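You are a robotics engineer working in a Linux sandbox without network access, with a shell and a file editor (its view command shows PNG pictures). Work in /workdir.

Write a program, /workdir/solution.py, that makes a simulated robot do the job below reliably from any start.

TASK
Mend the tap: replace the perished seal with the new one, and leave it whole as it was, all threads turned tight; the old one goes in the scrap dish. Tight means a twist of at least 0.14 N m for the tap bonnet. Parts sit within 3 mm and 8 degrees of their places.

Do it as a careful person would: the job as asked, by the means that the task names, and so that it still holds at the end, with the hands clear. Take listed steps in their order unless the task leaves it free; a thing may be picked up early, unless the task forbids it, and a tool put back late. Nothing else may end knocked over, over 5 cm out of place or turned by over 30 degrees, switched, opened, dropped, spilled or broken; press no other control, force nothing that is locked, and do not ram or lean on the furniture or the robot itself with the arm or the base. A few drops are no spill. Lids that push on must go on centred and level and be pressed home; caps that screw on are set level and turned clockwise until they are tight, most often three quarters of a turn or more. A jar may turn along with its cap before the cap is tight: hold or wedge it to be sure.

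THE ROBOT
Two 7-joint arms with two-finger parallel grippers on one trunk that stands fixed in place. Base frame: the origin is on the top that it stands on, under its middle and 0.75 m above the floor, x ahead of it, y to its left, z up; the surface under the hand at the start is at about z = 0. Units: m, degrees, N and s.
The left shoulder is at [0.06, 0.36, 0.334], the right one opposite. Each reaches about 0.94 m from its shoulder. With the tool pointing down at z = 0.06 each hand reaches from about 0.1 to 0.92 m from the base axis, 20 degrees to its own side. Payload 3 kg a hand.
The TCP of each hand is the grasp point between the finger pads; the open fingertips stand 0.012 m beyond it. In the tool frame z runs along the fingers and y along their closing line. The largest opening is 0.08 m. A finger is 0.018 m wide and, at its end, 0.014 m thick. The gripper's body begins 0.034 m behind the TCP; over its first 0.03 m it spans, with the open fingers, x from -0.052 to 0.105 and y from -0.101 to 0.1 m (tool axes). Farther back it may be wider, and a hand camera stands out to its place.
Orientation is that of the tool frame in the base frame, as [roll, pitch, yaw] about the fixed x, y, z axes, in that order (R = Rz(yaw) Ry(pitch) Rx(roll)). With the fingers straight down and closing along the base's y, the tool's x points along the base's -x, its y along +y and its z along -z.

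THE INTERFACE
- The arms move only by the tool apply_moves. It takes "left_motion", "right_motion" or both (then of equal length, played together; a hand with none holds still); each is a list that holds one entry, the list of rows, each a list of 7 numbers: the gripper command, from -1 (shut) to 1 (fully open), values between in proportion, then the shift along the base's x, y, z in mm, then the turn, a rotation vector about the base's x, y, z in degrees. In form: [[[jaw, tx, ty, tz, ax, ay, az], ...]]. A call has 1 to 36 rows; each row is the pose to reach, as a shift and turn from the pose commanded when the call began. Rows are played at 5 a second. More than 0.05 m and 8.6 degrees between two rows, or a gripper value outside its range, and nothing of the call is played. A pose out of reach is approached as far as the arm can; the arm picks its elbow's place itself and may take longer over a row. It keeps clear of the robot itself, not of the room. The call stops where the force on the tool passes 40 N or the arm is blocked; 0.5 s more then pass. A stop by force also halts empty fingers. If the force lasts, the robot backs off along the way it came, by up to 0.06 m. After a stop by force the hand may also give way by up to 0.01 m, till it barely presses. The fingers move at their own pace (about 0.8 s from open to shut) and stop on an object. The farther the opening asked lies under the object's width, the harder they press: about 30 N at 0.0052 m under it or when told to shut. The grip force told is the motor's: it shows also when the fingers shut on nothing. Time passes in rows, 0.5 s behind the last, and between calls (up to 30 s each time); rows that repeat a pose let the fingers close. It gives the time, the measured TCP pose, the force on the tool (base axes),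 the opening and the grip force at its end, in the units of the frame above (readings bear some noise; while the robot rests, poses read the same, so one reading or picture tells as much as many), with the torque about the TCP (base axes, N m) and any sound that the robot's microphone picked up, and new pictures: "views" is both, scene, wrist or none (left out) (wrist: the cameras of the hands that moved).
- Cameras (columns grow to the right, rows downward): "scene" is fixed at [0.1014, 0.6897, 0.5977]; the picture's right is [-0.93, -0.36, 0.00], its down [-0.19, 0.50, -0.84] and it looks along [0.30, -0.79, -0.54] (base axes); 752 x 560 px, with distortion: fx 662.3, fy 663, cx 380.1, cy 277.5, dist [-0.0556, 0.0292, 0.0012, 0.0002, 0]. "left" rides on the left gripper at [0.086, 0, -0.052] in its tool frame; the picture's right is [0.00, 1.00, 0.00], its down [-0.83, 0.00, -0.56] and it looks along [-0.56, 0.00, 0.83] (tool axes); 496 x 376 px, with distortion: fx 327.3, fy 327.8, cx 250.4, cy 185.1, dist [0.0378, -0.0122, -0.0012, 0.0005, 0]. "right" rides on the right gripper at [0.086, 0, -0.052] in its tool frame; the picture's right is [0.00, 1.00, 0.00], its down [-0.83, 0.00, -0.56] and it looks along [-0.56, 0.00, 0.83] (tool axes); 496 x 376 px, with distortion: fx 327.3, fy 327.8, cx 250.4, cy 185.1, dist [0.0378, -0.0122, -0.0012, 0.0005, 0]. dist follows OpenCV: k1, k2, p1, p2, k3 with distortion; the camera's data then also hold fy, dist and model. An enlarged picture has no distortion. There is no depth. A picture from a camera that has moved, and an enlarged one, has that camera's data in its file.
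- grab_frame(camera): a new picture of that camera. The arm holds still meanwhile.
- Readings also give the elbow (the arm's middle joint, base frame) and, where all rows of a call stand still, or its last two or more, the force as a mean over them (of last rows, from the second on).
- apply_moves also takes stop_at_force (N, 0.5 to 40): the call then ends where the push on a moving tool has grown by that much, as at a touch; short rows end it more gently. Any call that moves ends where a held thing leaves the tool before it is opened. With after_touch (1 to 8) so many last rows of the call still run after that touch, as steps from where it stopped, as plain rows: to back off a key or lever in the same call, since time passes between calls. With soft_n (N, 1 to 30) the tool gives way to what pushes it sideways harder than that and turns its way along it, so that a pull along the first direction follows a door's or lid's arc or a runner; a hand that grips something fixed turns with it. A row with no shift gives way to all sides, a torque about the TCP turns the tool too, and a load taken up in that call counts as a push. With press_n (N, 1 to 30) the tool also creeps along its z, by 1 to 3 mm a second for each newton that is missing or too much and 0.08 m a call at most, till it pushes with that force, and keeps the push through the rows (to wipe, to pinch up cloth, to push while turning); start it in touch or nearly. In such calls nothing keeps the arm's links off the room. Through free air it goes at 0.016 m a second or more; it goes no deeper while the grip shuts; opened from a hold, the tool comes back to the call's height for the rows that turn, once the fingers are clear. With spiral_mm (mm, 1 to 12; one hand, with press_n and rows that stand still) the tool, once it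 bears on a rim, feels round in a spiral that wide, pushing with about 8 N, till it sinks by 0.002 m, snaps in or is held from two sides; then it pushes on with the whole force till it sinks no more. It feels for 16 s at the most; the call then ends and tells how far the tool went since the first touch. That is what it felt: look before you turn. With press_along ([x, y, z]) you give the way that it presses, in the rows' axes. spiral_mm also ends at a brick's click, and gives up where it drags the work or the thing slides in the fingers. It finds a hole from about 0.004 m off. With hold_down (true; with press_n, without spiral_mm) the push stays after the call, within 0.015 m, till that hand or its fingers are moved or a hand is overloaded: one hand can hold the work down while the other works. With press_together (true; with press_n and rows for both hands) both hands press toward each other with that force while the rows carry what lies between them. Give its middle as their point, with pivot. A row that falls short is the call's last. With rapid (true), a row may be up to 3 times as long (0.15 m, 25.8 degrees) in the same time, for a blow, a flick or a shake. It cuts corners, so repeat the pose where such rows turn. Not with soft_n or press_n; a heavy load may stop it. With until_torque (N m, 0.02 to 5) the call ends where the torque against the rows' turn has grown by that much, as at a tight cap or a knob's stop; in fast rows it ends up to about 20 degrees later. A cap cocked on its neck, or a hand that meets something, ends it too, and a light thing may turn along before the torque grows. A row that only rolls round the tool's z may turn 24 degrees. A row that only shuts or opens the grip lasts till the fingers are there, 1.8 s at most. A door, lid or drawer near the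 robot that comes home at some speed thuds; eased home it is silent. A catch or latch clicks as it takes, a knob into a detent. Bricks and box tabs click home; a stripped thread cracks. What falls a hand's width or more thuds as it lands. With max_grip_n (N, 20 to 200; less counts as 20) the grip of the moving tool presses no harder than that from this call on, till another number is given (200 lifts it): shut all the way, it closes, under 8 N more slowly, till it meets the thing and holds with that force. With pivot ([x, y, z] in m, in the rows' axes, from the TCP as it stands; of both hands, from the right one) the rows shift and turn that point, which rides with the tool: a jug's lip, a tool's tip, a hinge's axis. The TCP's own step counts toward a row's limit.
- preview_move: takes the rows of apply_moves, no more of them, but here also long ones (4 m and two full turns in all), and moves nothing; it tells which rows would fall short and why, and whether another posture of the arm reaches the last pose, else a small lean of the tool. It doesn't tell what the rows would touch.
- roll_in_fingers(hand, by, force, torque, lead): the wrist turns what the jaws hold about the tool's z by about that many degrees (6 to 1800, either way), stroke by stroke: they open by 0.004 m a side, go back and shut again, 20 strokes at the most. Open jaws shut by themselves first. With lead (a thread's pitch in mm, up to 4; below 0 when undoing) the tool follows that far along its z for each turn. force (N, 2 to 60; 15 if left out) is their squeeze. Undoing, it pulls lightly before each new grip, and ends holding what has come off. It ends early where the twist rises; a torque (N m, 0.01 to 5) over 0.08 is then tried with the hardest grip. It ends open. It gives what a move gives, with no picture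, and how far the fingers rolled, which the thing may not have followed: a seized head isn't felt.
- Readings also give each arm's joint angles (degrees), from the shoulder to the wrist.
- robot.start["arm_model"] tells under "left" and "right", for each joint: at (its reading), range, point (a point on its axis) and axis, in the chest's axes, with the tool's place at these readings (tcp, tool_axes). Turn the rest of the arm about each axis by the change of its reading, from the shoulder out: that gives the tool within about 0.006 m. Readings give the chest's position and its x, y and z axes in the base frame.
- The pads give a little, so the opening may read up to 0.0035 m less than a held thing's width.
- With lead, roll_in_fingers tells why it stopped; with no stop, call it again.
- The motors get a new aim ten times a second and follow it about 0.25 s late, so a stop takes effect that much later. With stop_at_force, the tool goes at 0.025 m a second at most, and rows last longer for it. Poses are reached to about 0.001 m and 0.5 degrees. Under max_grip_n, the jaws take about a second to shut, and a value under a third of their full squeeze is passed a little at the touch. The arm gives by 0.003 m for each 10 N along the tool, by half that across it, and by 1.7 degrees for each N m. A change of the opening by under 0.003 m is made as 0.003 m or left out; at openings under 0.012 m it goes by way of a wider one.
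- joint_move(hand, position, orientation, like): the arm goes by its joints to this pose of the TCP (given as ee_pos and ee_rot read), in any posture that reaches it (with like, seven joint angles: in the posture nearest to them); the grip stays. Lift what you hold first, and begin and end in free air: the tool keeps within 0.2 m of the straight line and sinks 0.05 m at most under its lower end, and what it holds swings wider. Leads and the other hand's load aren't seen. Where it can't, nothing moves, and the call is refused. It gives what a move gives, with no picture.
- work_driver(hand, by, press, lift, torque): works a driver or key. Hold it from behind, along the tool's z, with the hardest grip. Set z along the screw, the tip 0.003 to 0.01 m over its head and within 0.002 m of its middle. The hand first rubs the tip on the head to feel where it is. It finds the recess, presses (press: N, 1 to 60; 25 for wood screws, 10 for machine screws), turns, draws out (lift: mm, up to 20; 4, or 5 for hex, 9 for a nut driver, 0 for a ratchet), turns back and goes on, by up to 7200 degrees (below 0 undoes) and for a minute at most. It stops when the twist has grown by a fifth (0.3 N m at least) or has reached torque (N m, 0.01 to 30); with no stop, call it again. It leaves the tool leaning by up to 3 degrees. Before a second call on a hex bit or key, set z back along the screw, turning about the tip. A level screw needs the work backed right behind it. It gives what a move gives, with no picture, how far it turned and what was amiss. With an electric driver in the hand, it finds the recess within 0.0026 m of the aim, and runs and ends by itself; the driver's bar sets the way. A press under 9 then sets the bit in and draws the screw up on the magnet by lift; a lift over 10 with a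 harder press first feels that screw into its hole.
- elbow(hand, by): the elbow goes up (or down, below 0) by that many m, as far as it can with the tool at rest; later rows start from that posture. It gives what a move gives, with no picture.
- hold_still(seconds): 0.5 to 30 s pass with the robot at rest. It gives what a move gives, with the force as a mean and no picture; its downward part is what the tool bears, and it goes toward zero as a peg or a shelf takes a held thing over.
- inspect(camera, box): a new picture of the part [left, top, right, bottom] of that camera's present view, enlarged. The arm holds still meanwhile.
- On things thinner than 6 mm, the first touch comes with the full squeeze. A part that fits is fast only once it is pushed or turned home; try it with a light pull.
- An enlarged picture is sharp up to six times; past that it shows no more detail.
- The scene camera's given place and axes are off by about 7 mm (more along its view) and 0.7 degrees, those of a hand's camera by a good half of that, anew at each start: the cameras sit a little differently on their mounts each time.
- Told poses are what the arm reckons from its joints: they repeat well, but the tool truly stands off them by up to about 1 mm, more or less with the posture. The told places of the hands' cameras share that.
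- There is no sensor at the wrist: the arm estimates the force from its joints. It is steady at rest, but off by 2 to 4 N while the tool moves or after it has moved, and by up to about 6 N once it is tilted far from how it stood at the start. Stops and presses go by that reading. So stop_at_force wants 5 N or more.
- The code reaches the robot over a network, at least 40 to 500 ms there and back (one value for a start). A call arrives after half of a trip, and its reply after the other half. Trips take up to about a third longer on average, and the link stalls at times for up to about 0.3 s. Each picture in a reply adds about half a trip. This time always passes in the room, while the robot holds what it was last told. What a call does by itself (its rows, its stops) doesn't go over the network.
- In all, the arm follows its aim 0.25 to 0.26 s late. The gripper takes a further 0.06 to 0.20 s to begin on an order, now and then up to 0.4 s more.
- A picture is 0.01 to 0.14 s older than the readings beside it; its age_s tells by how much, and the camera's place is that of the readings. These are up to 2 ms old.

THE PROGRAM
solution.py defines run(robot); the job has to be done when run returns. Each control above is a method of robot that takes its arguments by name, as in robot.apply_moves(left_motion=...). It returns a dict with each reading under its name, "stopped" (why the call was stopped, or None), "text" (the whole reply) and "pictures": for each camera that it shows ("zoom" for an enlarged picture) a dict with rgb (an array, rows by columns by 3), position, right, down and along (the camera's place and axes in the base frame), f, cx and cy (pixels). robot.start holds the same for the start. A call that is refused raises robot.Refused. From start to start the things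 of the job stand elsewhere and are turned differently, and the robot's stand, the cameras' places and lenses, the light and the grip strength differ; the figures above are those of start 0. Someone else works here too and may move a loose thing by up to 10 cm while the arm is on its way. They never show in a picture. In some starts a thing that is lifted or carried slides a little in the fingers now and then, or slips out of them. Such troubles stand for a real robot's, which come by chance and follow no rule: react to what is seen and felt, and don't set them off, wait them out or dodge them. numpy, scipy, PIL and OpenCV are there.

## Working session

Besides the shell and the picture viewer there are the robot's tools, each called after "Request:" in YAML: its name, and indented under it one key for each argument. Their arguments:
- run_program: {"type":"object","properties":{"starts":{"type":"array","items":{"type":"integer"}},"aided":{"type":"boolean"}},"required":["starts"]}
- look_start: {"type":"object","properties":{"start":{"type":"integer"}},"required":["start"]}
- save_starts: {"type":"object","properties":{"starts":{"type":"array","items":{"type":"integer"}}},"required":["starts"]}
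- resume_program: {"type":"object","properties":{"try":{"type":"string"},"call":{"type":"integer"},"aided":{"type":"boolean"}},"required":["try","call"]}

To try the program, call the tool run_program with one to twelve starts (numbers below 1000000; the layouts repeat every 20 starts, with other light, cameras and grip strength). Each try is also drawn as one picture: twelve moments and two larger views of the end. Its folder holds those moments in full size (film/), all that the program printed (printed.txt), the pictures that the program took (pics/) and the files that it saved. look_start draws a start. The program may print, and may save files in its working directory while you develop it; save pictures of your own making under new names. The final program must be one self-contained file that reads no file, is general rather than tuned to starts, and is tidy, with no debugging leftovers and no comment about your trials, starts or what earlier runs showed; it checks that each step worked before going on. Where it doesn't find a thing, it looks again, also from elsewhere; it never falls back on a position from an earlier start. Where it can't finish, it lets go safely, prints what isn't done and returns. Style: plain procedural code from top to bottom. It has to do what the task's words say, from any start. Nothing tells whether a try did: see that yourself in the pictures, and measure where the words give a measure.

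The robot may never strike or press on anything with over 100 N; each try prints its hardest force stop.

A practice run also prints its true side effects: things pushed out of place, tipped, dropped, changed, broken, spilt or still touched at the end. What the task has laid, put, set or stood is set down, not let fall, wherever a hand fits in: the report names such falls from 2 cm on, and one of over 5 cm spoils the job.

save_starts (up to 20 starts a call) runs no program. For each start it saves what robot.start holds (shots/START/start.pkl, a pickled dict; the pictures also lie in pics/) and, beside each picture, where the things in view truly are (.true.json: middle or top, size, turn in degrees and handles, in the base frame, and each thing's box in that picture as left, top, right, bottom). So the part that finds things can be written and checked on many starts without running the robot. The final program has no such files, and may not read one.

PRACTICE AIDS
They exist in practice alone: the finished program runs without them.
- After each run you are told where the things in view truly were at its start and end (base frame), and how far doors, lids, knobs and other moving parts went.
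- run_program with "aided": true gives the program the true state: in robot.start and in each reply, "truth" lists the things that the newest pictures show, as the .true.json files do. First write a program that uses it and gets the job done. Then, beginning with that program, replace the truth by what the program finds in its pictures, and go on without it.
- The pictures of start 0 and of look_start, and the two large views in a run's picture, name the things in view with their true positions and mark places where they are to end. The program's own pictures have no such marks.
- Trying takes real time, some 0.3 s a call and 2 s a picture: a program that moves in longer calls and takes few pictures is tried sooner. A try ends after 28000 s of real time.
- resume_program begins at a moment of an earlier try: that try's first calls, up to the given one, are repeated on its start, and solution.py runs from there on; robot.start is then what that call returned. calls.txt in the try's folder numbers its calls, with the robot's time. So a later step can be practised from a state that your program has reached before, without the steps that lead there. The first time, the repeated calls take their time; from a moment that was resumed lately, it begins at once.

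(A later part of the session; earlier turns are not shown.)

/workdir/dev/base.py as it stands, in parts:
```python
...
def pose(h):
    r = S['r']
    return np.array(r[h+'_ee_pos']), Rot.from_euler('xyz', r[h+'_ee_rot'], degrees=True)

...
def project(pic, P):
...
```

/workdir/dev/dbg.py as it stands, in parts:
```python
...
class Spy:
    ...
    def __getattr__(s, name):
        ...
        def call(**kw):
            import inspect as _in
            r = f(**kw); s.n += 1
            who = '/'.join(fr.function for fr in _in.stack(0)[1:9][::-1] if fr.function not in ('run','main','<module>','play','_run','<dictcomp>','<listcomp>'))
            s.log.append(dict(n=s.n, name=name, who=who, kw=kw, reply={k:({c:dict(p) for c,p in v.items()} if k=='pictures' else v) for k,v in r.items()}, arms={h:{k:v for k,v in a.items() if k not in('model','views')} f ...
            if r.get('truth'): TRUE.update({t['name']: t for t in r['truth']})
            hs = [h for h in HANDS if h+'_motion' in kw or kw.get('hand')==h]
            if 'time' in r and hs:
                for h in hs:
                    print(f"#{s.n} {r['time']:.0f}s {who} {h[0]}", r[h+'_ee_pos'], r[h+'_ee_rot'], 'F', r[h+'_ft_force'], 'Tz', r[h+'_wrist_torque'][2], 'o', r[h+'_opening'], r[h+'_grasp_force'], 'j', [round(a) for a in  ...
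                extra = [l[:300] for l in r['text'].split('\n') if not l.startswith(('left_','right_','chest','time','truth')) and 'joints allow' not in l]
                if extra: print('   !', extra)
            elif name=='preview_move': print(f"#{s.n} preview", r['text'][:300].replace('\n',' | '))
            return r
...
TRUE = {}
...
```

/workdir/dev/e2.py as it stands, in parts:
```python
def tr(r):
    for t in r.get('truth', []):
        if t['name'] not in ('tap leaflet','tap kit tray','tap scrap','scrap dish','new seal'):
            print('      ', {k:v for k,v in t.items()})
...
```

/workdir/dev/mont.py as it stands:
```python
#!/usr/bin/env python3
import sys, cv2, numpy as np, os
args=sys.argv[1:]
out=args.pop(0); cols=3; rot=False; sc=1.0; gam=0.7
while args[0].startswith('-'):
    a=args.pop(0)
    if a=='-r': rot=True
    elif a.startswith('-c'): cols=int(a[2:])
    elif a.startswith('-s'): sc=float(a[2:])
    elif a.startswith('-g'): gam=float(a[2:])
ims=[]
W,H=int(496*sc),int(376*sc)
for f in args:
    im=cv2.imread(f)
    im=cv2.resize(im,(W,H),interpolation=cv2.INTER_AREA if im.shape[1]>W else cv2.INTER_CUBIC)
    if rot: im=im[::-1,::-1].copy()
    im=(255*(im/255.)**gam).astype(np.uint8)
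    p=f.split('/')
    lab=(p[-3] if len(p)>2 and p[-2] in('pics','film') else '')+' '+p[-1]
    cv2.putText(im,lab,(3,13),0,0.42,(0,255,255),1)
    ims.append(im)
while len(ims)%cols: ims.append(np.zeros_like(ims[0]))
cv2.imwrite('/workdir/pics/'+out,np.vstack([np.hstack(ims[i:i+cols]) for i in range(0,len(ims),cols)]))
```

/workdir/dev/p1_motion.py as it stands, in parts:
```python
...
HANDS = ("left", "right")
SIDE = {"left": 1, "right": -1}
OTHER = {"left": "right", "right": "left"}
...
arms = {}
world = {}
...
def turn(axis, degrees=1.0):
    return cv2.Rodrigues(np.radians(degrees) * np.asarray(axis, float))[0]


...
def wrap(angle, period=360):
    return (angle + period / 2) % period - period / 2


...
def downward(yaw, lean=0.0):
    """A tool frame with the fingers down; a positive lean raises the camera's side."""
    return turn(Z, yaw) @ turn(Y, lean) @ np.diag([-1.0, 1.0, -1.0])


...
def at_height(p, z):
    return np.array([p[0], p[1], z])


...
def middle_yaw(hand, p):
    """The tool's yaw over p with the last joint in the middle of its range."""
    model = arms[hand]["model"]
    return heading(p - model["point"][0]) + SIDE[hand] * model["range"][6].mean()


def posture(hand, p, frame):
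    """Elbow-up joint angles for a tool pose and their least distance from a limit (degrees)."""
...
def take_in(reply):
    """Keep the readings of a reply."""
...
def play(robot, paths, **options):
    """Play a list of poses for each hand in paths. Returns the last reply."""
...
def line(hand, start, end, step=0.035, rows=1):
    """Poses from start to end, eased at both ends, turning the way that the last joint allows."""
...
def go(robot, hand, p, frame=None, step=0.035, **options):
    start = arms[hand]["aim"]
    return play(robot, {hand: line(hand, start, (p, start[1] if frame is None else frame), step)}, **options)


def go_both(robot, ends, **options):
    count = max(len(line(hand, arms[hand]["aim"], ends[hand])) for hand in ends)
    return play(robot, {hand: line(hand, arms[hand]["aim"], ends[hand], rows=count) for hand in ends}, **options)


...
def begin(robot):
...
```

View /workdir/pics/a1.png

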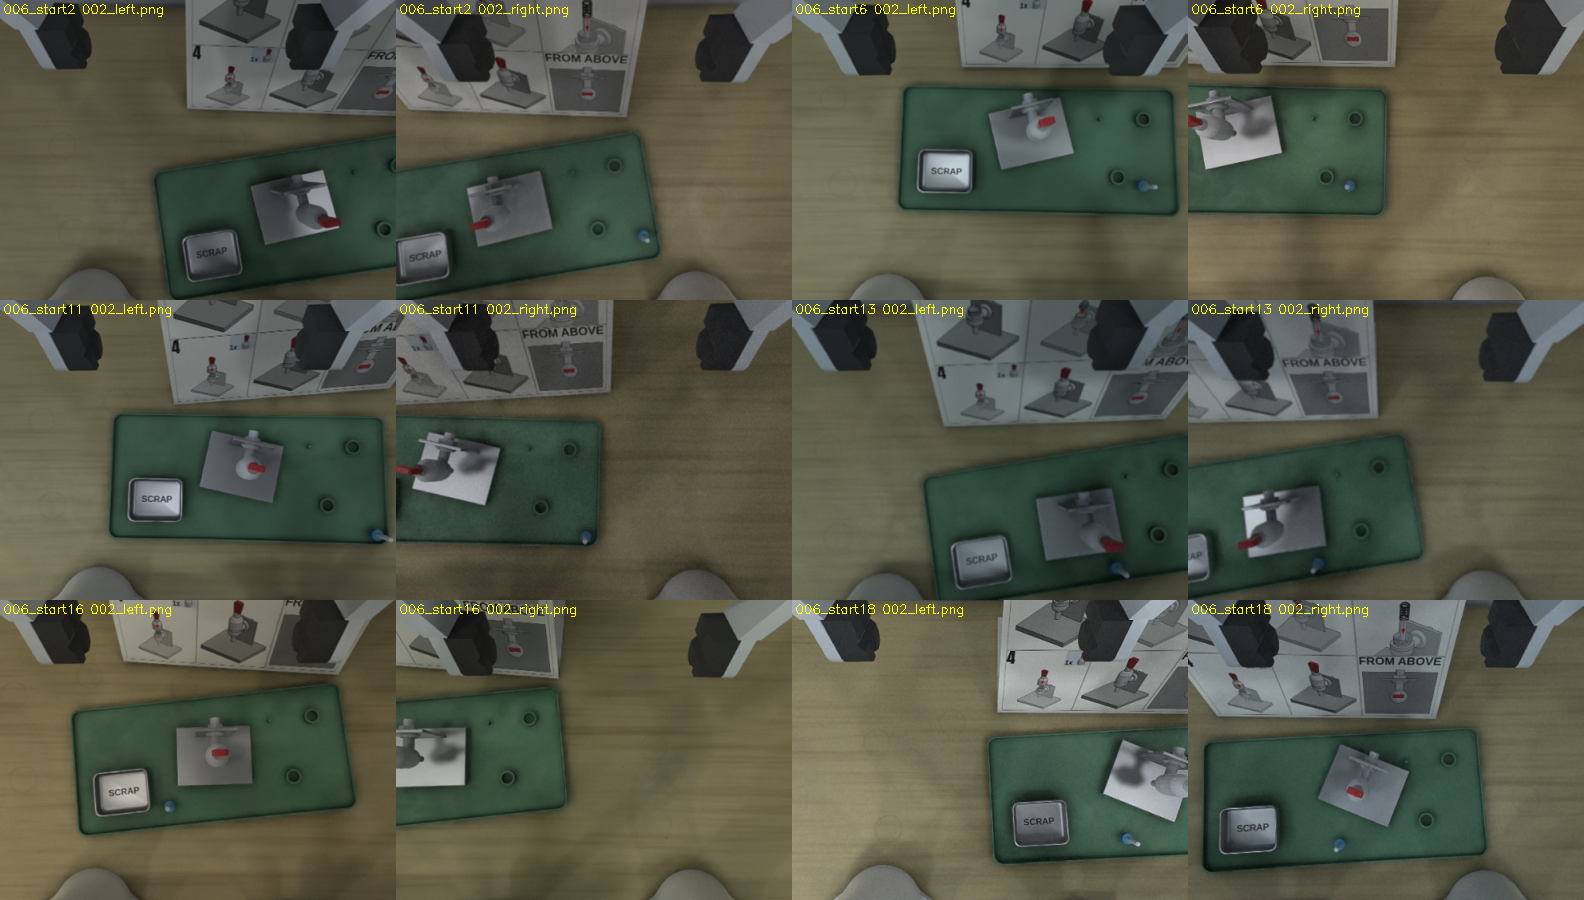

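```bash
cd /workdir; cat > dev/off.py <<'EOF'
import pickle, glob, types, sys, time, os
import numpy as np, cv2
def load(run):
    d = pickle.load(open(f'/workdir/runs/{run}/log.pkl','rb'))
    for e in d['log']:
        for p in e['reply'].get('pictures', {}).values():
            p['rgb'] = cv2.imdecode(p.pop('png'), -1)
        e['true'] = {t['name']: t for t in e['reply'].get('truth', []) or []}
    return d
def runs(pat):
    return sorted((os.path.basename(p) for p in glob.glob(f'/workdir/runs/{pat}') if os.path.exists(p+'/log.pkl')), key=lambda s:(s[:3], int(s.split('start')[1])))
def tile(ims, cols, name, sc=1.0):
    ims=[cv2.resize(i,(int(496*sc),int(376*sc)),interpolation=cv2.INTER_AREA) if sc else i for i in ims]
    while len(ims)%cols: ims.append(np.zeros_like(ims[0]))
    cv2.imwrite('/workdir/pics/'+name, np.vstack([np.hstack(ims[i:i+cols]) for i in range(0,len(ims),cols)])[:,:,::-1])
def bright(rgb): return (255*(rgb/255.)**0.75).astype(np.uint8)
np.set_printoptions(precision=4, suppress=True, linewidth=200)
EOF
python3 - <<'EOF'
exec(open('/workdir/dev/off.py').read())
exec(open('/workdir/dev/base.py').read())
def ch(c): c=np.log(np.asarray(c,float)+4); return np.array([c[0]-c[1], c[2]-c[1]])
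for r in runs('006*'):
    d=load(r); e=d['log'][1]; T=e['true']
    for h in ('left','right'):
        p=e['reply']['pictures'][h]; im=cv2.GaussianBlur(p['rgb'].astype(np.float32),(0,0),0.8)
        def at(P):
            u,v=project(p,P)
            return im[int(v),int(u)] if 0<=u<496 and 0<=v<376 else np.full(3,np.nan)
        a=np.log(im+4); A=a[...,0]-a[...,1]; B=a[...,2]-a[...,1]
        fin=np.median(np.vstack([im[362:375,25:45].reshape(-1,3),im[362:375,452:472].reshape(-1,3)]),0)
        fin=im[345:,np.r_[50:110,390:450]].mean((0,1))
        tray=np.median(im[(A<-0.25)&(B<0)],0); wood=np.median(im[(A>-0.2)&(B<-0.15)],0)
        pl=at(np.r_[np.array(T['tap stand']['centre'][:2])+[-0.035,0.03*(1 if h=='left' else -1)],0.015])
        iy,ix=np.unravel_index(np.argmax((B-A)[:280]),(280,496)); blue=im[iy,ix]
        iy,ix=np.unravel_index(np.argmax(A[:280]),(280,496)); red=im[iy,ix]
        print(r[4:],h[0],*[f"{n} {c[1]:3.0f} {ch(c)[0]:+.2f} {ch(c)[1]:+.2f} |" for n,c in (('fin',fin),('plate',pl),('tray',tray),('wood',wood),('blue',blue),('red',red))])
EOF
cd runs;  /workdir/dev/mont.py a1.png -r -c4 -s0.8 -g1 006_start{13,11,16}/pics/0{06,09,23,25}_zoom.png
```

```text
start2 l fin  55 -0.05 +0.04 | plate  68 -0.04 +0.03 | tray  59 -0.35 -0.18 | wood  81 +0.05 -0.25 | blue  22 -0.64 -0.30 | red  22 +1.10 +0.09 |
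start2 r fin  67 -0.00 -0.02 | plate  90 +0.00 +0.03 | tray  70 -0.32 -0.20 | wood  89 +0.08 -0.27 | blue  78 -0.53 +0.27 | red  22 +1.09 +0.06 |
start3 l fin  56 -0.11 +0.05 | plate  74 -0.09 +0.06 | tray  65 -0.41 -0.15 | wood  88 -0.01 -0.23 | blue  24 -1.01 +0.33 | red  20 +1.09 +0.13 |
start3 r fin  37 -0.03 -0.01 | plate  78 -0.04 +0.00 | tray  64 -0.34 -0.22 | wood  84 +0.06 -0.29 | blue  49 -0.60 +0.26 | red  19 +1.11 -0.01 |
start4 l fin  55 -0.08 -0.05 | plate 137 -0.12 +0.02 | tray  78 -0.42 -0.20 | wood 101 -0.01 -0.27 | blue  50 -0.72 +0.27 | red  33 +1.09 +0.03 |
start4 r fin  75 -0.04 -0.03 | plate 119 -0.03 -0.01 | tray  77 -0.35 -0.23 | wood 100 +0.05 -0.29 | blue  78 -0.52 +0.26 | red  38 +1.16 +0.09 |
start6 l fin  71 -0.07 -0.01 | plate 113 -0.08 +0.03 | tray  73 -0.39 -0.20 | wood  96 +0.02 -0.26 | blue  50 -0.72 +0.28 | red  37 +1.15 +0.10 |
start6 r fin  53 +0.04 -0.09 | plate 172 -0.00 +0.01 | tray  83 -0.30 -0.22 | wood  99 +0.09 -0.30 | blue  77 -0.52 +0.23 | red  29 +1.21 -0.00 |
start10 l fin  41 +0.01 -0.03 | plate 137 -0.02 +0.04 | tray  67 -0.33 -0.18 | wood  87 +0.07 -0.24 | blue  22 -0.57 -0.21 | red  30 +1.11 +0.11 |
start10 r fin  49 -0.01 +0.02 | plate 127 -0.02 +0.04 | tray  69 -0.33 -0.19 | wood  87 +0.07 -0.25 | blue  62 -0.49 +0.25 | red  28 +1.13 +0.08 |
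start11 l fin  66 -0.05 +0.03 | plate  91 -0.04 +0.05 | tray  70 -0.36 -0.18 | wood  93 +0.04 -0.26 | blue  36 -0.85 +0.27 | red  30 +1.21 +0.11 |
start11 r fin  50 -0.02 +0.01 | plate 165 -0.01 +0.04 | tray  66 -0.32 -0.20 | wood  75 +0.08 -0.27 | blue  61 -0.60 +0.26 | red  15 +1.22 +0.03 |
start13 l fin  40 -0.10 +0.01 | plate  76 -0.10 +0.06 | tray  60 -0.42 -0.17 | wood  91 -0.01 -0.24 | blue  27 -0.87 +0.28 | red  21 +1.07 +0.12 |
start13 r fin  74 -0.06 +0.02 | plate  88 -0.07 +0.03 | tray  67 -0.39 -0.17 | wood  85 +0.03 -0.23 | blue  50 -0.64 +0.34 | red  22 +1.00 +0.10 |
start14 l fin  52 -0.11 +0.07 | plate  97 -0.10 +0.06 | tray  84 -0.41 -0.15 | wood 105 -0.01 -0.22 | blue  77 -0.64 +0.33 | red  34 +1.03 +0.11 |
start14 r fin  73 -0.12 +0.04 | plate 153 -0.11 +0.08 | tray  82 -0.44 -0.14 | wood 105 -0.04 -0.20 | blue  74 -0.58 +0.34 | red  28 +1.02 +0.13 |
start16 l fin  47 +0.01 -0.08 | plate 104 +0.01 -0.06 | tray  73 -0.31 -0.29 | wood  90 +0.10 -0.35 | blue  63 -0.52 +0.20 | red  29 +1.23 -0.01 |
start16 r fin  78 -0.03 -0.09 | plate 173 -0.03 -0.04 | tray  79 -0.33 -0.26 | wood  93 +0.06 -0.32 | blue  32 -0.53 -0.38 | red  82 +0.09 -0.35 |
start18 l fin  68 -0.04 +0.01 | plate 192 -0.03 +0.03 | tray  86 -0.35 -0.19 | wood 111 +0.05 -0.25 | blue  54 -0.81 +0.24 | red  50 +0.69 +0.03 |
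start18 r fin  55 -0.09 +0.06 | plate 120 -0.08 +0.06 | tray  77 -0.39 -0.16 | wood  91 +0.01 -0.23 | blue  79 -0.60 +0.32 | red  37 +1.13 +0.14 |[ WARN:0@0.029] global loadsave.cpp:275 findDecoder imread_('006_start13/pics/025_zoom.png'): can't open/read file: check file path/integrity
Traceback (most recent call last):
  File "/workdir/dev/mont.py", line 15, in <module>
    im=cv2.resize(im,(W,H),interpolation=cv2.INTER_AREA if im.shape[1]>W else cv2.INTER_CUBIC)
                                                           ^^^^^^^^
AttributeError: 'NoneType' object has no attribute 'shape'
```

```bash
cd /workdir; cat > dev/p2_survey.py <<'EOF'


# ---------------------------------------------------------------- pictures

TRAY_Z = 0.005
CELL = 0.002
GRID = np.stack(np.meshgrid(np.arange(0.02, 0.72, CELL), np.arange(-0.56, 0.56, CELL), [TRAY_Z], indexing="ij"), -1)[:, :, 0]
TRAY_TINT = np.array([-0.32, -0.225])


def view_of(hand, picture):
    """A picture with its camera's data and the tool's pose."""
    return {"hand": hand, "rgb": picture["rgb"], "position": np.array(picture["position"]),
            "axes": np.column_stack([picture["right"], picture["down"], picture["along"]]),
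            "focal": np.array([picture["f"], picture.get("fy", picture["f"])]),
            "centre": np.array([picture["cx"], picture["cy"]]), "dist": np.array(picture.get("dist", np.zeros(5)))}


def camera_of(view, mount=None):
    """Where the camera truly is, given how it sits on its mount."""
    mount = arms[view["hand"]].get("mount", np.zeros(6)) if mount is None else mount
    return view["position"] + view["axes"] @ mount[:3], view["axes"] @ turn(mount[3:])


def project(view, points, mount=None):
    position, axes = camera_of(view, mount)
    local = (points - position) @ axes
    depth = np.maximum(local[..., 2], 1e-3)
    x, y = local[..., 0] / depth, local[..., 1] / depth
    k1, k2, p1, p2, k3 = view["dist"]
    r2 = np.minimum(x * x + y * y, 1.5)
    gain = 1 + r2 * (k1 + r2 * (k2 + r2 * k3)) + np.clip(2 * p1 * y + 2 * p2 * x, -0.1, 0.1)
    return view["centre"] + view["focal"] * np.stack([x * gain + p2 * r2, y * gain + p1 * r2], -1)


def on_level(view, pixel, z):
    """The point at height z that a pixel shows."""
    position, axes = camera_of(view)
    bent = (np.asarray(pixel, float) - view["centre"]) / view["focal"]
    ray = axes @ np.r_[cv2.undistortPoints(bent.reshape(1, 1, 2), np.eye(3), view["dist"]).ravel(), 1]
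    return position + ray * (z - position[2]) / min(ray[2], -0.01)


def tints(view, blur=1.0):
    """Log red/green, log blue/green and log brightness."""
    logs = np.log(cv2.GaussianBlur(view["rgb"].astype(np.float32), (0, 0), blur) + 4)
    cast = arms[view["hand"]].get("cast", (0, 0))
    return np.dstack([logs[..., 0] - logs[..., 1] - cast[0], logs[..., 2] - logs[..., 1] - cast[1], logs[..., 1]]).astype(np.float32)


def coloured(tint, colour):
    red, blue = tint[..., 0], tint[..., 1]
    if colour == "green":
        return (red < -0.17) & (blue < -0.08)
    if colour == "wood":
        return (red > -0.08) & (red < 0.2) & (blue < -0.16)
    if colour == "grey":
        return (np.abs(red) < 0.15) & (np.abs(blue) < 0.13)
    if colour == "blue":
        return (blue - red > 0.45) & (blue > 0.05)
    return (red > 0.5) & (blue > -0.2)


def blobs(mask, least):
    """The mask's connected patches, largest first."""
    count, labels, stats, _ = cv2.connectedComponentsWithStats(mask.astype(np.uint8))
    return [labels == i for i in sorted(range(1, count), key=lambda i: -stats[i, 4]) if stats[i, 4] >= least]


def opened(mask, size):
    return cv2.morphologyEx(mask.astype(np.uint8), cv2.MORPH_OPEN, cv2.getStructuringElement(cv2.MORPH_ELLIPSE, (size, size))) > 0


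def middle_of(mask):
    return np.argwhere(mask).mean(0)[::-1]


def rectangle(mask):
    """Middle, length, width and heading of the rectangle round some cells of the plan."""
    middle, size, angle = cv2.minAreaRect((1000 * GRID[mask][:, :2]).astype(np.float32))
    return {"p": np.r_[middle, 0] / 1000, "size": np.sort(size)[::-1] / 1000, "yaw": angle + 90 * (size[0] < size[1])}


def inset(box, points):
    """How far points lie inside a rectangle."""
    local = ((points - box["p"]) @ turn(Z, box["yaw"]))[..., :2]
    return (box["size"] / 2 - np.abs(local)).min(-1)


def plan_of(views):
    """The tints of the bench as seen from above, each cell from the camera most nearly over it."""
    plan, nearest = np.full(GRID.shape, np.nan, np.float32), np.full(GRID.shape[:2], np.inf)
    rough = np.zeros(GRID.shape[:2], bool)
    for view in views:
        pixels = project(view, GRID).astype(np.float32)
        height, width = view["rgb"].shape[:2]
        distance = np.linalg.norm(GRID - view["position"], axis=-1)
        better = (pixels > 1).all(-1) & (pixels < (width - 2, 0.75 * height)).all(-1) & (distance < nearest)
        seen = cv2.remap(tints(view, 0.8), pixels, None, cv2.INTER_LINEAR, borderMode=cv2.BORDER_REPLICATE)
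        dips = cv2.morphologyEx(seen[..., 2], cv2.MORPH_BLACKHAT, np.ones((9, 9), np.uint8))
        plan[better], nearest[better], rough[better] = seen[better], distance[better], dips[better] > 0.11
    return plan, rough


def read_bench(views):
    """Find the tray, the tap, the dish and the leaflet in overhead views."""
    for view in views:
        if "cast" not in arms[view["hand"]]:
            tint = tints(view)
            green = (tint[..., 0] < -0.22) & (tint[..., 1] < 0)
            if green.sum() > 1000:
                arms[view["hand"]]["cast"] = np.median(tint[green][:, :2], 0) - TRAY_TINT
    plan, rough = plan_of(views)
    green, grey = opened(coloured(plan, "green"), 3), coloured(plan, "grey")
    found = {}
    for patch in blobs(green, 0.03 / CELL ** 2)[:1]:
        tray = found["tray"] = rectangle(patch)
        found["flat"] = patch & ~rough
        found["clutter"] = GRID[(inset(tray, GRID) > -0.002) & (rough | grey) & ~coloured(plan, "blue")][::3]
        handles = [on_level(view, middle_of(red), 0.14) for view in views for red in blobs(coloured(tints(view), "red"), 60)]
        metal = cv2.morphologyEx(grey.astype(np.uint8), cv2.MORPH_CLOSE, np.ones((3, 3), np.uint8)) > 0
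        for thing in blobs(opened((metal | coloured(plan, "red")) & (inset(tray, GRID) > -0.01), 7), 0.005 / CELL ** 2):
            box = rectangle(thing)
            over = sorted((p for p in handles if inset(box, p) > 0.02), key=lambda p: -inset(box, p))
            if over:
                found["tap"] = {"p": at_height(over[0], 0), "yaw": wrap(box["yaw"] - 90, 180)}
            elif np.abs(box["size"] - (0.1, 0.08)).max() < 0.025:
                found["dish"] = box
        for thing in blobs(opened(grey & (inset(tray, GRID) < -0.004) & (GRID[..., 0] > tray["p"][0]), 5), 0.002 / CELL ** 2)[:1]:
            columns = np.flatnonzero(thing.any(0))
            found["leaflet"] = GRID[thing.argmax(0)[columns], columns][::5]
    return found
EOF
cat > dev/t_survey.py <<'EOF'
exec(open('/workdir/dev/off.py').read())
for f in ('p1_motion','p2_survey'): exec(open(f'/workdir/dev/{f}.py').read())
ims=[]
for r in runs('006*'):
    d=load(r); e=d['log'][1]; T=e['true']
    begin(types.SimpleNamespace(start=d['start']))
    views=[view_of(h,e['reply']['pictures'][h]) for h in HANDS]
    t=time.time(); f=read_bench(views); t=time.time()-t
    er=lambda k,n,o=0: ((1000*(f[k]['p'][:2]-T[n]['centre'][:2])).round(), round(wrap(f[k]['yaw']-T[n]['yaw']+o,180)), f[k].get('size',np.zeros(0)).round(3)) if k in f else None
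    print(r,round(t,2),*er('tray','tap kit tray'),'|',*er('tap','tap bonnet',90),'|',*er('dish','scrap dish'), 'leaflet' in f and f['leaflet'][:,0].min().round(3), T['tap leaflet']['centre'][0]-0.097)
    plan,rough=plan_of(views)
    im=np.zeros(GRID.shape,np.uint8)
    for c,col in (('green',(0,90,0)),('wood',(120,100,40)),('grey',(160,160,160)),('blue',(0,100,255)),('red',(255,0,0))): im[coloured(plan,c)]=col
    im[f['flat']]=(0,200,0)
    ims.append(im[::-1,::-1])
tile([cv2.resize(i,None,fx=0.7,fy=0.7,interpolation=cv2.INTER_AREA) for i in ims],4,'a1.png',0)
EOF
python3 dev/t_survey.py
```

```text
Traceback (most recent call last):
  File "/workdir/dev/t_survey.py", line 10, in <module>
    print(r,round(t,2),*er('tray','tap kit tray'),'|',*er('tap','tap bonnet',90),'|',*er('dish','scrap dish'), 'leaflet' in f and f['leaflet'][:,0].min().round(3), T['tap leaflet']['centre'][0]-0.097)
                        ~~^^^^^^^^^^^^^^^^^^^^^^^
  File "/workdir/dev/t_survey.py", line 9, in <lambda>
    er=lambda k,n,o=0: ((1000*(f[k]['p'][:2]-T[n]['centre'][:2])).round(), round(wrap(f[k]['yaw']-T[n]['yaw']+o,180)), f[k].get('size',np.zeros(0)).round(3)) if k in f else None
                                             ~^^^
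KeyError: 'tap kit tray'
```

View /workdir/pics/a1.png

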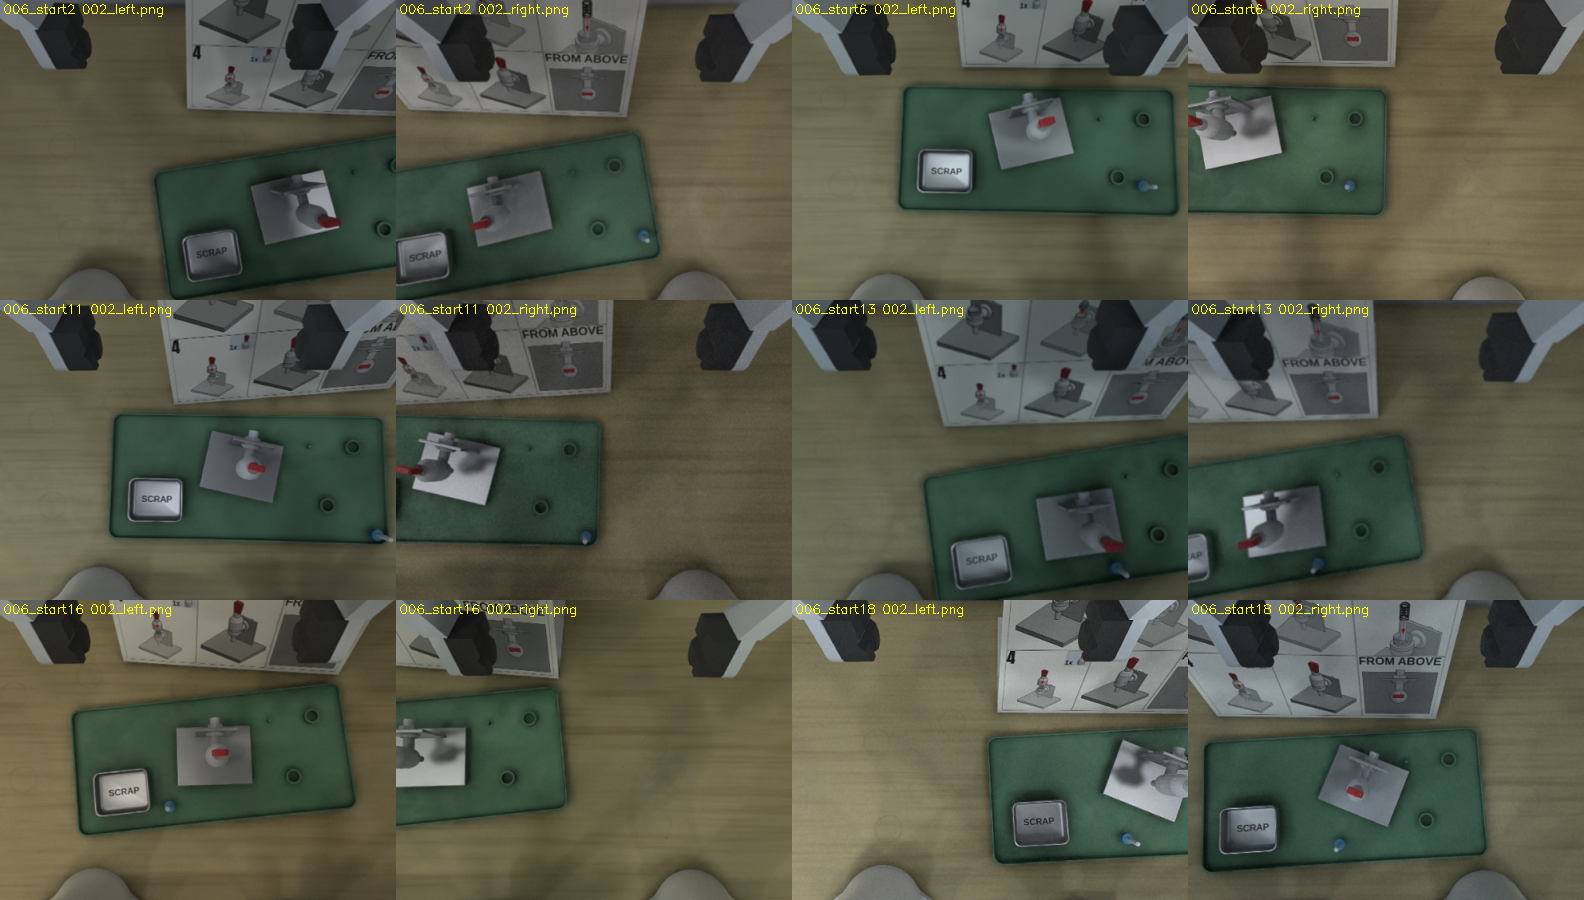

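```bash
cd /workdir; sed -i "s/T=e\['true'\]$/T={k:v for x in d['log'] for k,v in x['true'].items()}/; s/if k in f else None/if k in f and n in T else [None]/" dev/t_survey.py; python3 dev/t_survey.py
```

```text
006_start2 0.1 [-3. -4.] 0 [0.526 0.244] | [0. 0.] 0 [] | [-6. -1.] 0 [0.106 0.085] 0.418 0.42800000000000005
006_start3 0.09 [-1.  0.] 0 [0.527 0.244] | [ 0. -1.] 0 [] | [-3.  5.] -1 [0.106 0.086] 0.424 0.42600000000000005
006_start4 0.08 [-4.  1.] 0 [0.525 0.245] | [-3. -1.] -1 [] | [-5.  1.] -2 [0.106 0.086] False 0.52
006_start6 0.08 [-5. -2.] 0 [0.518 0.249] | [-3.  1.] 0 [] | [-7. -1.] 1 [0.104 0.086] False 0.522
006_start10 0.08 [-4.  4.] 0 [0.521 0.244] | [-2.  8.] 0 [] | [-6.  3.] -1 [0.108 0.084] False 0.524
006_start11 0.09 [-0. -4.] -1 [0.521 0.241] | [ 1. -4.] 0 [] | [-1. -2.] 1 [0.104 0.084] 0.442 0.45400000000000007
006_start13 0.09 [-7.  0.] 0 [0.52  0.248] | [-5.  4.] 1 [] | [-12.  -2.] 0 [0.108 0.087] 0.402 0.41000000000000003
006_start14 0.09 [-4. -1.] 0 [0.522 0.248] | [-1. -4.] 0 [] | [-3.  1.] 0 [0.106 0.084] False 0.51
006_start16 0.09 [1. 1.] 0 [0.517 0.244] | [ 2. -2.] 0 [] | [-1.  5.] 0 [0.106 0.086] False 0.512
006_start18 0.09 [2. 0.] 0 [0.525 0.252] | [-2.  3.] 0 [] | [3. 1.] 0 [0.106 0.083] 0.416 0.41700000000000004
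```

View /workdir/pics/a1.png

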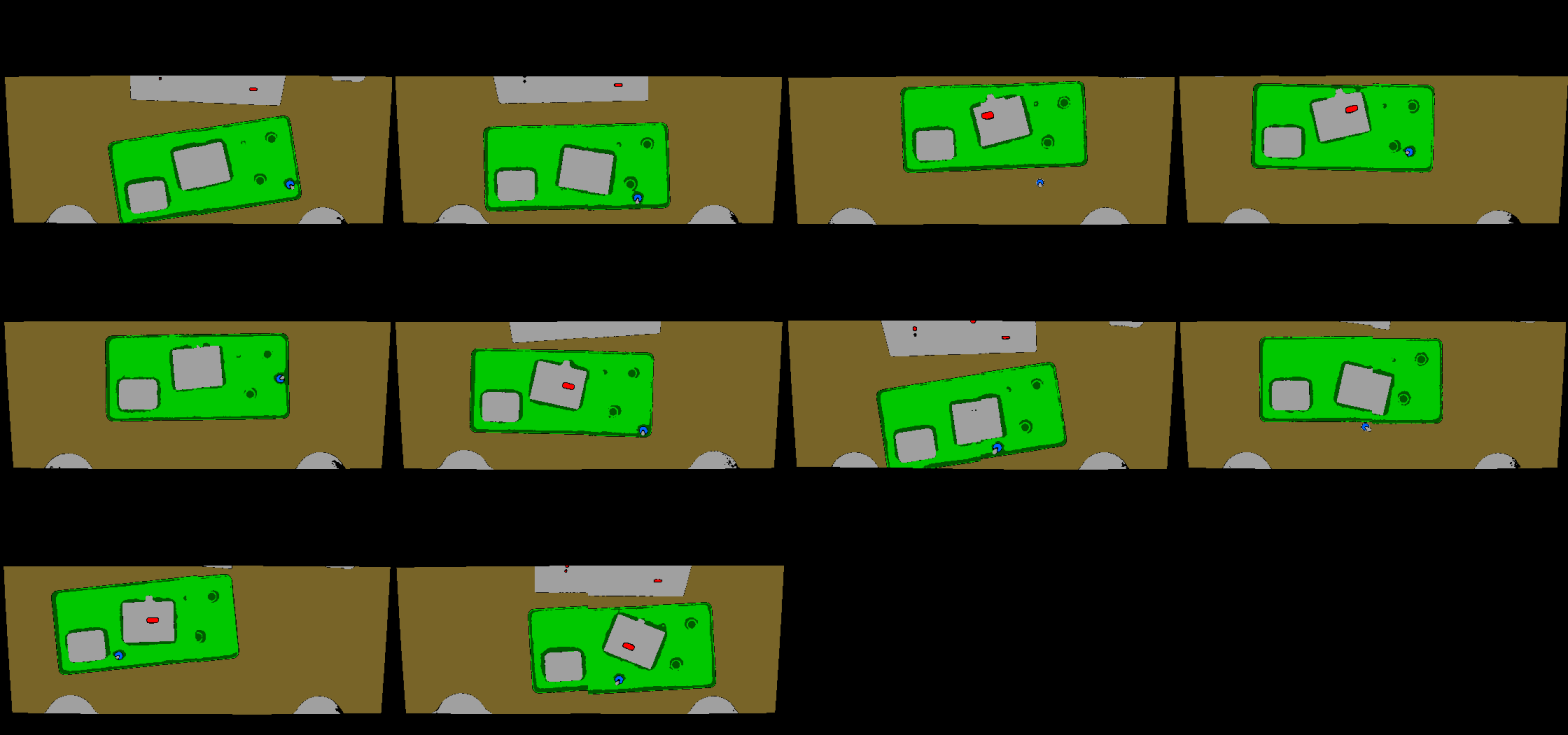

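```bash
cd /workdir; cat > dev/e6.py <<'EOF'

PARTS = {"bonnet": dict(height=0.072, grip=0.059, width=0.009, radius=0.018, seat=0.087),
         "spring": dict(height=0.022, grip=0.021, width=0.014, radius=0.007, seat=0.087),
         "old seal": dict(height=0.046, grip=0.040, width=0.008, radius=0.010, seat=0.075),
         "new seal": dict(height=0.046, grip=0.040, width=0.008, radius=0.010, seat=0.075)}
NAMES = {"bonnet": "tap bonnet", "spring": "tap spring", "old seal": "perished seal", "new seal": "new seal"}

def lattice(xs, ys, zs):
    return np.stack(np.meshgrid(xs, ys, zs), -1).reshape(-1, 3)

def column(p, radius, low, high):
    angles, zs = np.meshgrid(np.linspace(0, 2 * np.pi, 12, endpoint=False), np.linspace(low, high, 6))
    return np.column_stack([p[0] + radius * np.cos(angles.ravel()), p[1] + radius * np.sin(angles.ravel()), zs.ravel()])

def obstacles(near):
    tap = world["tap"]
    points = [tap["p"] + lattice([0.045, 0.05], np.linspace(-0.033, 0.033, 7), np.linspace(0.02, 0.093, 6)) @ turn(Z, tap["yaw"]).T,
              column([0.03, 0], 0.05, 0, 0.1), column([0.02, 0], 0.025, 0.1, 0.5)]
    for hand in HANDS:
        points.append(column(arms[hand]["model"]["point"][0], 0.1, 0, 0.4))
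    if np.linalg.norm((near - tap["p"])[:2]) > 0.03:
        points.append(column(tap["p"], 0.018, 0.05, 0.125))
    for name, p in world["parts"].items():
        if np.linalg.norm((near - p)[:2]) > 0.01:
            points.append(column(p, PARTS[name]["radius"], p[2], p[2] + PARTS[name]["height"]))
    if "leaflet" in world:
        points += [world["leaflet"] + (0.5 * z, 0, z) for z in np.linspace(0, 0.265, 14)]
    return np.vstack(points)

BOXES = np.array([[[-0.052, -0.101, -0.13], [0.04, 0.101, -0.034]], [[0.03, -0.02, -0.11], [0.108, 0.02, -0.032]],
                  [[-0.06, -0.06, -0.3], [0.06, 0.06, -0.1]], [[-0.01, -0.035, -0.04], [0.01, 0.035, 0.012]]])

def room(points, p, frame):
    local = ((points - p) @ frame)[:, None]
    gaps = np.maximum(BOXES[:, 0] - local, local - BOXES[:, 1])
    return (np.linalg.norm(np.maximum(gaps, 0), axis=-1) + np.minimum(gaps.max(-1), 0)).min()

def best_frame(hand, p, yaws=None):
    points = obstacles(p)
    m = middle_yaw(hand, p)
    best = (-1e9, None)
    for yaw in (m + np.arange(-120, 121, 15) if yaws is None else yaws):
        frame = downward(yaw)
        margin = posture(hand, p, frame)[1]
        score = min(room(points, p, frame) / 0.03, margin / 20, 1) - 0.001 * abs(wrap(yaw - m - SIDE[hand] * 30))
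        if score > best[0]:
            best = (score, frame)
    return best

def free_spot(hand, name):
    space = cv2.distanceTransform(world["flat"].astype(np.uint8), cv2.DIST_L2, 5) * CELL
    cells = GRID[::8, ::8][space[::8, ::8] > PARTS[name]["radius"] + 0.012]
    best = (-1e9, None)
    for p in cells:
        d = np.linalg.norm((p - world["tap"]["p"])[:2])
        apart = min([np.linalg.norm((p - q)[:2]) for n, q in world["parts"].items() if n != name] + [d])
        tcp = p + Z * PARTS[name]["grip"]
        margin = posture(hand, tcp, downward(middle_yaw(hand, tcp)))[1]
        score = min(apart / 0.13, margin / 20, 1) - 0.5 * d
        if score > best[0]:
            score = min(score, best_frame(hand, tcp)[0] - 0.5 * d)
            if score > best[0]:
                best = (score, p)
    return best[1]

def rest(hand):
    return np.array([0.40, SIDE[hand] * 0.56, 0.36]), downward(SIDE[hand] * 20)

def travel(robot, hand, p, frame, step=0.035):
    other = OTHER[hand]
    if np.linalg.norm(arms[other]["p"] - rest(other)[0]) > 0.02:
        a = arms[other]["aim"]; up = (at_height(a[0], max(a[0][2], 0.33)), a[1])
        play(robot, {other: line(other, a, up) + line(other, up, rest(other))})
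    a = arms[hand]["aim"]
    top = max(a[0][2], p[2], 0.2)
    way = [a, (at_height(a[0], top), a[1]), (at_height(p, top), frame), (p, frame)]
    r = play(robot, {hand: sum((line(hand, s, e, step) for s, e in zip(way, way[1:])), [])})
    check(robot, hand, r)
    if abs(arms[hand]["joints"][2]) > 30:
        take_in(robot.elbow(hand=hand, by=0.2))

def check(robot, hand, r):
    if r["stopped"] and "left the tool" in r["stopped"]:
        print("SLIPPED at", arms[hand]["p"], r["time"])
        snap(robot, "slip"); robot.hold_still(seconds=3); snap(robot, "slip+3")
        arms[hand]["jaw"] = 1.0
        go(robot, hand, arms[hand]["p"] + [0.03, 0, 0.15], downward(0, 25), views="both"); tell("after")
        raise RuntimeError("slip")
    if r["stopped"] or r["short"]:
        print("UNEXPECTED", r["stopped"], r["short"])

def tell(tag):
    print("   T", tag, "; ".join(f"{n} {TRUE[k]['centre']} y{TRUE[k]['yaw']} t{TRUE[k]['tilt']}" for n, k in NAMES.items() if k in TRUE))

def snap(robot, tag):
    robot.grab_frame(camera="scene"); tell(tag)

def zoom(robot, hand, P, rad, tag):
    pic = robot.start["pictures"][hand]
    axes = arms[hand]["frame"] @ np.array([[0, 1, 0], [-0.828, 0, -0.561], [-0.561, 0, 0.828]]).T
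    x, y, z = (P - arms[hand]["p"] - arms[hand]["frame"] @ [0.086, 0, -0.052]) @ axes
    H, W = pic["rgb"].shape[:2]
    hh = min(H / 2, rad / z * pic["f"]); hw = hh * W / H
    u = np.clip(pic["cx"] + pic["f"] * x / z, hw, W - hw); v = np.clip(pic["cy"] + pic["f"] * y / z, hh, H - hh)
    r = robot.inspect(camera=hand, box=[int(u - hw), int(v - hh), int(u + hw), int(v + hh)])
    robot.log[-1]["tag"] = tag
    if tag.startswith("held"):
        t = TRUE[NAMES[tag[5:]]]
        print("   H", tag, (1000 * (np.array(t["centre"]) - arms[hand]["p"]) @ arms[hand]["frame"]).round(1), "tilt", t["tilt"])
    else:
        tell(tag)

def true_foot(name):
    return np.array(TRUE[NAMES[name]]["centre"]) - Z * PARTS[name]["height"] / 2

def jaws(robot, hand, width, **options):
    arms[hand]["jaw"] = width / 0.04 - 1
    return play(robot, {hand: [arms[hand]["aim"]] * (4 if options else 1)}, **options)

def pick(robot, hand, name, yaws=None):
    part = PARTS[name]
    arms[hand]["jaw"] = -0.1
    for _ in range(3):
        p = true_foot(name) + Z * part["grip"]
        score, frame = best_frame(hand, p, yaws)
        travel(robot, hand, p + 0.045 * Z, frame)
        zoom(robot, hand, true_foot(name) + Z * part["height"] / 2, 0.04, "pick " + name)
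        if np.linalg.norm(true_foot(name) + Z * part["grip"] - p) < 0.003: break
        print("MOVED", name)
    go(robot, hand, true_foot(name) + Z * part["grip"], step=0.012)
    jaws(robot, hand, 0, soft_n=4, max_grip_n=40)
    world["parts"].pop(name, None)

def lift(robot, hand, name):
    r = go(robot, hand, arms[hand]["aim"][0] + 0.06 * Z, step=0.012)
    check(robot, hand, r)
    zoom(robot, hand, arms[hand]["p"] - Z * (PARTS[name]["grip"] - PARTS[name]["height"] / 2), 0.035, "held " + name)

def put(robot, hand, name, foot, yaws=None):
    part = PARTS[name]
    p = foot + Z * part["grip"]
    score, frame = best_frame(hand, p, yaws)
    travel(robot, hand, p + 0.06 * Z, frame, 0.025)
    zoom(robot, hand, foot + 0.01 * Z, 0.04, "target " + name)
    zoom(robot, hand, arms[hand]["p"] - Z * (PARTS[name]["grip"] - PARTS[name]["height"] / 2), 0.035, "held " + name)
    check(robot, hand, go(robot, hand, p + 0.04 * Z, step=0.01))
    r = go(robot, hand, p - 0.003 * Z, step=0.003, stop_at_force=6)
    print("put", name, (1000 * (arms[hand]["p"] - p)).round(1))
    if r["stopped"] and "left the tool" in r["stopped"]: check(robot, hand, r)

def release(robot, hand, name, foot):
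    jaws(robot, hand, 0.034)
    go(robot, hand, arms[hand]["aim"][0] + 0.05 * Z, step=0.015)
    zoom(robot, hand, foot + Z * PARTS[name]["height"] / 2, 0.04, "done " + name)
    if foot[2] < 0.05: world["parts"][name] = foot

def roll(robot, hand, by, rise=0.0, **options):
    p, frame = arms[hand]["aim"]
    n = int(abs(by) / 20.1) + 1
    return play(robot, {hand: [(p + Z * rise * k / n, turn(Z, by * k / n) @ frame) for k in range(1, n + 1)]}, **options)

def job(robot):
    begin(robot)
    go_both(robot, {h: (at_height(arms[h]['p'], max(arms[h]['p'][2], 0.33)), downward(0)) for h in HANDS})
    r = go_both(robot, {h: (np.array([0.36, SIDE[h]*0.17, 0.50]), downward(0, 30)) for h in HANDS}, views='wrist')
    world.update(read_bench([view_of(h, r["pictures"][h]) for h in HANDS]))
    world["parts"] = {"new seal": true_foot("new seal")}
    tap = true_foot("bonnet"); yaw = TRUE["tap bonnet"]["yaw"]
    main = max(HANDS, key=lambda h: posture(h, tap, downward(middle_yaw(h, tap)))[1])
    m = middle_yaw(main, tap)
    y0 = m - 30 + wrap(yaw - m + 30, 180)
    pick(robot, main, "bonnet", [y0])
    tap = true_foot("bonnet")
    done = 0; stroke = m + 90 - y0
    while True:
        stroke = min(stroke, 1080 - done)
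        roll(robot, main, stroke, stroke / 360 * 0.002); done += stroke
        if done >= 1079: break
        jaws(robot, main, 0.036); roll(robot, main, -180); jaws(robot, main, 0, soft_n=4); stroke = 180
    r = go(robot, main, arms[main]["aim"][0] + 0.004 * Z, step=0.001, stop_at_force=6)
    if r["stopped"]: raise RuntimeError("not free")
    lift(robot, main, "bonnet")
    spot = free_spot(main, "bonnet"); put(robot, main, "bonnet", spot); release(robot, main, "bonnet", spot)
    def transfer(name, foot, hand=None):
        if hand is None:
            hand = max(HANDS, key=lambda h: min(best_frame(h, q + Z * PARTS[name]["grip"])[0] for q in (true_foot(name), foot)) + 0.3 * (h == world["last"]))
        world["last"] = hand
        pick(robot, hand, name); lift(robot, hand, name); put(robot, hand, name, foot); release(robot, hand, name, foot)
    for n in ("spring", "old seal"):
        TRUE.setdefault(NAMES[n], dict(centre=[tap[0], tap[1], 0.098], yaw=0, tilt=0))
    transfer("spring", free_spot(main, "spring"), main)
    transfer("old seal", at_height(world["dish"]["p"], 0.009))
    transfer("new seal", at_height(tap, 0.075))
    transfer("spring", at_height(tap, 0.087))
    yb = TRUE["tap bonnet"]["yaw"]
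    pick(robot, main, "bonnet", [yb, yb + 180]); lift(robot, main, "bonnet")
    put(robot, main, "bonnet", at_height(tap, 0.087), [m + 90])
    print("engage at", TRUE["tap bonnet"]["yaw"], "orig", yaw)
    for s in range(9):
        if s < 5:
            roll(robot, main, -180, -0.001, **({"press_n": 6} if s < 2 else {}))
        else:
            for k in range(18):
                roll(robot, main, -10, -0.001 / 18)
                if arms[main]["opening"] > 0.0094: break
            if arms[main]["opening"] > 0.0094: break
        jaws(robot, main, 0.036); roll(robot, main, 180); jaws(robot, main, 0, soft_n=4, max_grip_n=20)
    print("tight after", 180 * s + 10 * k)
    release(robot, main, "bonnet", tap)
    go(robot, main, at_height(tap, 0.3))

def run(robot):
    try:
        job(robot)
    except RuntimeError as e:
        print("gave up", e)
EOF
sed -i "s/if fr.function not in ('run',/if fr.function not in ('_run_module_as_main','_run_code','job','run',/" dev/dbg.py
cat dev/p1_motion.py dev/p2_survey.py dev/e6.py dev/dbg.py > solution.py; python3 -m pyflakes solution.py
```

```text
python3.13: No module named pyflakes
```

Request:
run_program:
  starts: [1,3,5,7]
  aided: true

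```text
start 1: the program ran to its end; ended at 68 s after 33 calls; force stops 0; side effects: tap bonnet is still touched; picture: runs/007_start1/film.png
truly, at the start (base frame, m): tap stand middle [0.317, 0.051, 0.049], turned -86.0 degrees; new seal middle [0.255, -0.139, 0.028], turned 76.0 degrees; tap bonnet middle [0.309, 0.05, 0.117], turned -86.0 degrees; tap scrap top [0.261, 0.265, 0.009], turned -88.0 degrees; tap leaflet middle [0.571, 0.03, 0.133], turned -93.0 degrees; scrap dish middle [0.261, 0.265, 0.016], turned -88.0 degrees; tap kit tray middle [0.311, 0.097, 0.007], turned -88.0 degrees
truly, at the end (base frame, m): tap stand middle [0.317, 0.051, 0.049], turned -86.0 degrees; new seal middle [0.254, -0.139, 0.028], turned 76.0 degrees; tap bonnet middle [0.309, 0.05, 0.123], turned -86.0 degrees; tap scrap top [0.261, 0.265, 0.009], turned -88.0 degrees; tap kit tray middle [0.311, 0.097, 0.007], turned -88.0 degrees; scrap dish middle [0.261, 0.265, 0.016], turned -88.0 degrees; tap leaflet middle [0.571, 0.03, 0.133], turned -93.0 degrees
gave up not free
real s 122 cpu 1

start 3: the program ran to its end; ended at 75 s after 33 calls; force stops 0; side effects: tap bonnet is still touched; picture: runs/007_start3/film.png
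truly, at the start (base frame, m): tap stand middle [0.234, 0.003, 0.049], turned -99.0 degrees; new seal middle [0.156, -0.141, 0.028], turned -98.0 degrees; tap bonnet middle [0.227, 0.004, 0.117], turned -99.0 degrees; tap scrap top [0.192, 0.2, 0.009], turned -89.0 degrees; tap leaflet middle [0.523, 0.041, 0.133], turned -89.0 degrees; scrap dish middle [0.192, 0.2, 0.016], turned -89.0 degrees; tap kit tray middle [0.241, 0.031, 0.007], turned -89.0 degrees
truly, at the end (base frame, m): tap stand middle [0.234, 0.002, 0.049], turned -98.0 degrees; new seal middle [0.156, -0.141, 0.028], turned -98.0 degrees; tap bonnet middle [0.226, 0.004, 0.123], turned -99.0 degrees; tap scrap top [0.192, 0.2, 0.009], turned -89.0 degrees; tap kit tray middle [0.241, 0.031, 0.007], turned -89.0 degrees; scrap dish middle [0.192, 0.2, 0.016], turned -89.0 degrees; tap leaflet middle [0.523, 0.041, 0.133], turned -89.0 degrees
gave up not free
real s 134 cpu 1

start 5: the program ran to its end; ended at 144 s after 71 calls; force stops 0; side effects: none; picture: runs/007_start5/film.png
truly, at the start (base frame, m): tap stand middle [0.333, -0.021, 0.049], turned -105.0 degrees; new seal middle [0.188, -0.037, 0.023], turned -108.0 degrees; tap bonnet middle [0.325, -0.019, 0.117], turned -105.0 degrees; tap scrap top [0.263, 0.14, 0.009], turned -86.0 degrees; tap leaflet middle [0.577, 0.058, 0.133], turned -91.0 degrees
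truly, at the end (base frame, m): tap stand middle [0.333, -0.021, 0.049], turned -105.0 degrees; new seal middle [0.188, -0.037, 0.023], turned -108.0 degrees; tap spring middle [0.373, -0.208, 0.016], turned -156.0 degrees; tap bonnet middle [0.261, -0.144, 0.041], turned -83.0 degrees; perished seal middle [0.263, 0.078, 0.013], turned -145.0 degrees; tap scrap top [0.263, 0.14, 0.009], turned -86.0 degrees; scrap dish middle [0.263, 0.14, 0.016], turned -86.0 degrees; tap kit tray middle [0.319, -0.027, 0.007], turned -86.0 degrees; tap leaflet middle [0.577, 0.058, 0.133], turned -91.0 degrees
put bonnet [-0.2  0.7 -0.1]
put spring [-0.1 -0.2  0.1]
SLIPPED at [0.2857 0.0809 0.2005] 136.8
gave up slip
real s 221 cpu 2

start 7: the program ran to its end; ended at 75 s after 33 calls; force stops 0; side effects: tap bonnet is still touched; picture: runs/007_start7/film.png
truly, at the start (base frame, m): tap stand middle [0.28, -0.03, 0.049], turned -99.0 degrees; new seal middle [0.207, -0.131, 0.028], turned 32.0 degrees; tap bonnet middle [0.273, -0.028, 0.117], turned -99.0 degrees; tap scrap top [0.254, 0.147, 0.009], turned -96.0 degrees; tap leaflet middle [0.559, -0.076, 0.133], turned -89.0 degrees; scrap dish middle [0.254, 0.147, 0.016], turned -96.0 degrees
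truly, at the end (base frame, m): tap stand middle [0.281, -0.029, 0.049], turned -99.0 degrees; new seal middle [0.207, -0.131, 0.028], turned 32.0 degrees; tap bonnet middle [0.273, -0.028, 0.123], turned -99.0 degrees; tap scrap top [0.254, 0.147, 0.009], turned -96.0 degrees; tap kit tray middle [0.282, -0.027, 0.007], turned -96.0 degrees; scrap dish middle [0.254, 0.147, 0.016], turned -96.0 degrees; tap leaflet middle [0.559, -0.076, 0.133], turned -89.0 degrees
gave up not free
real s 129 cpu 1
```

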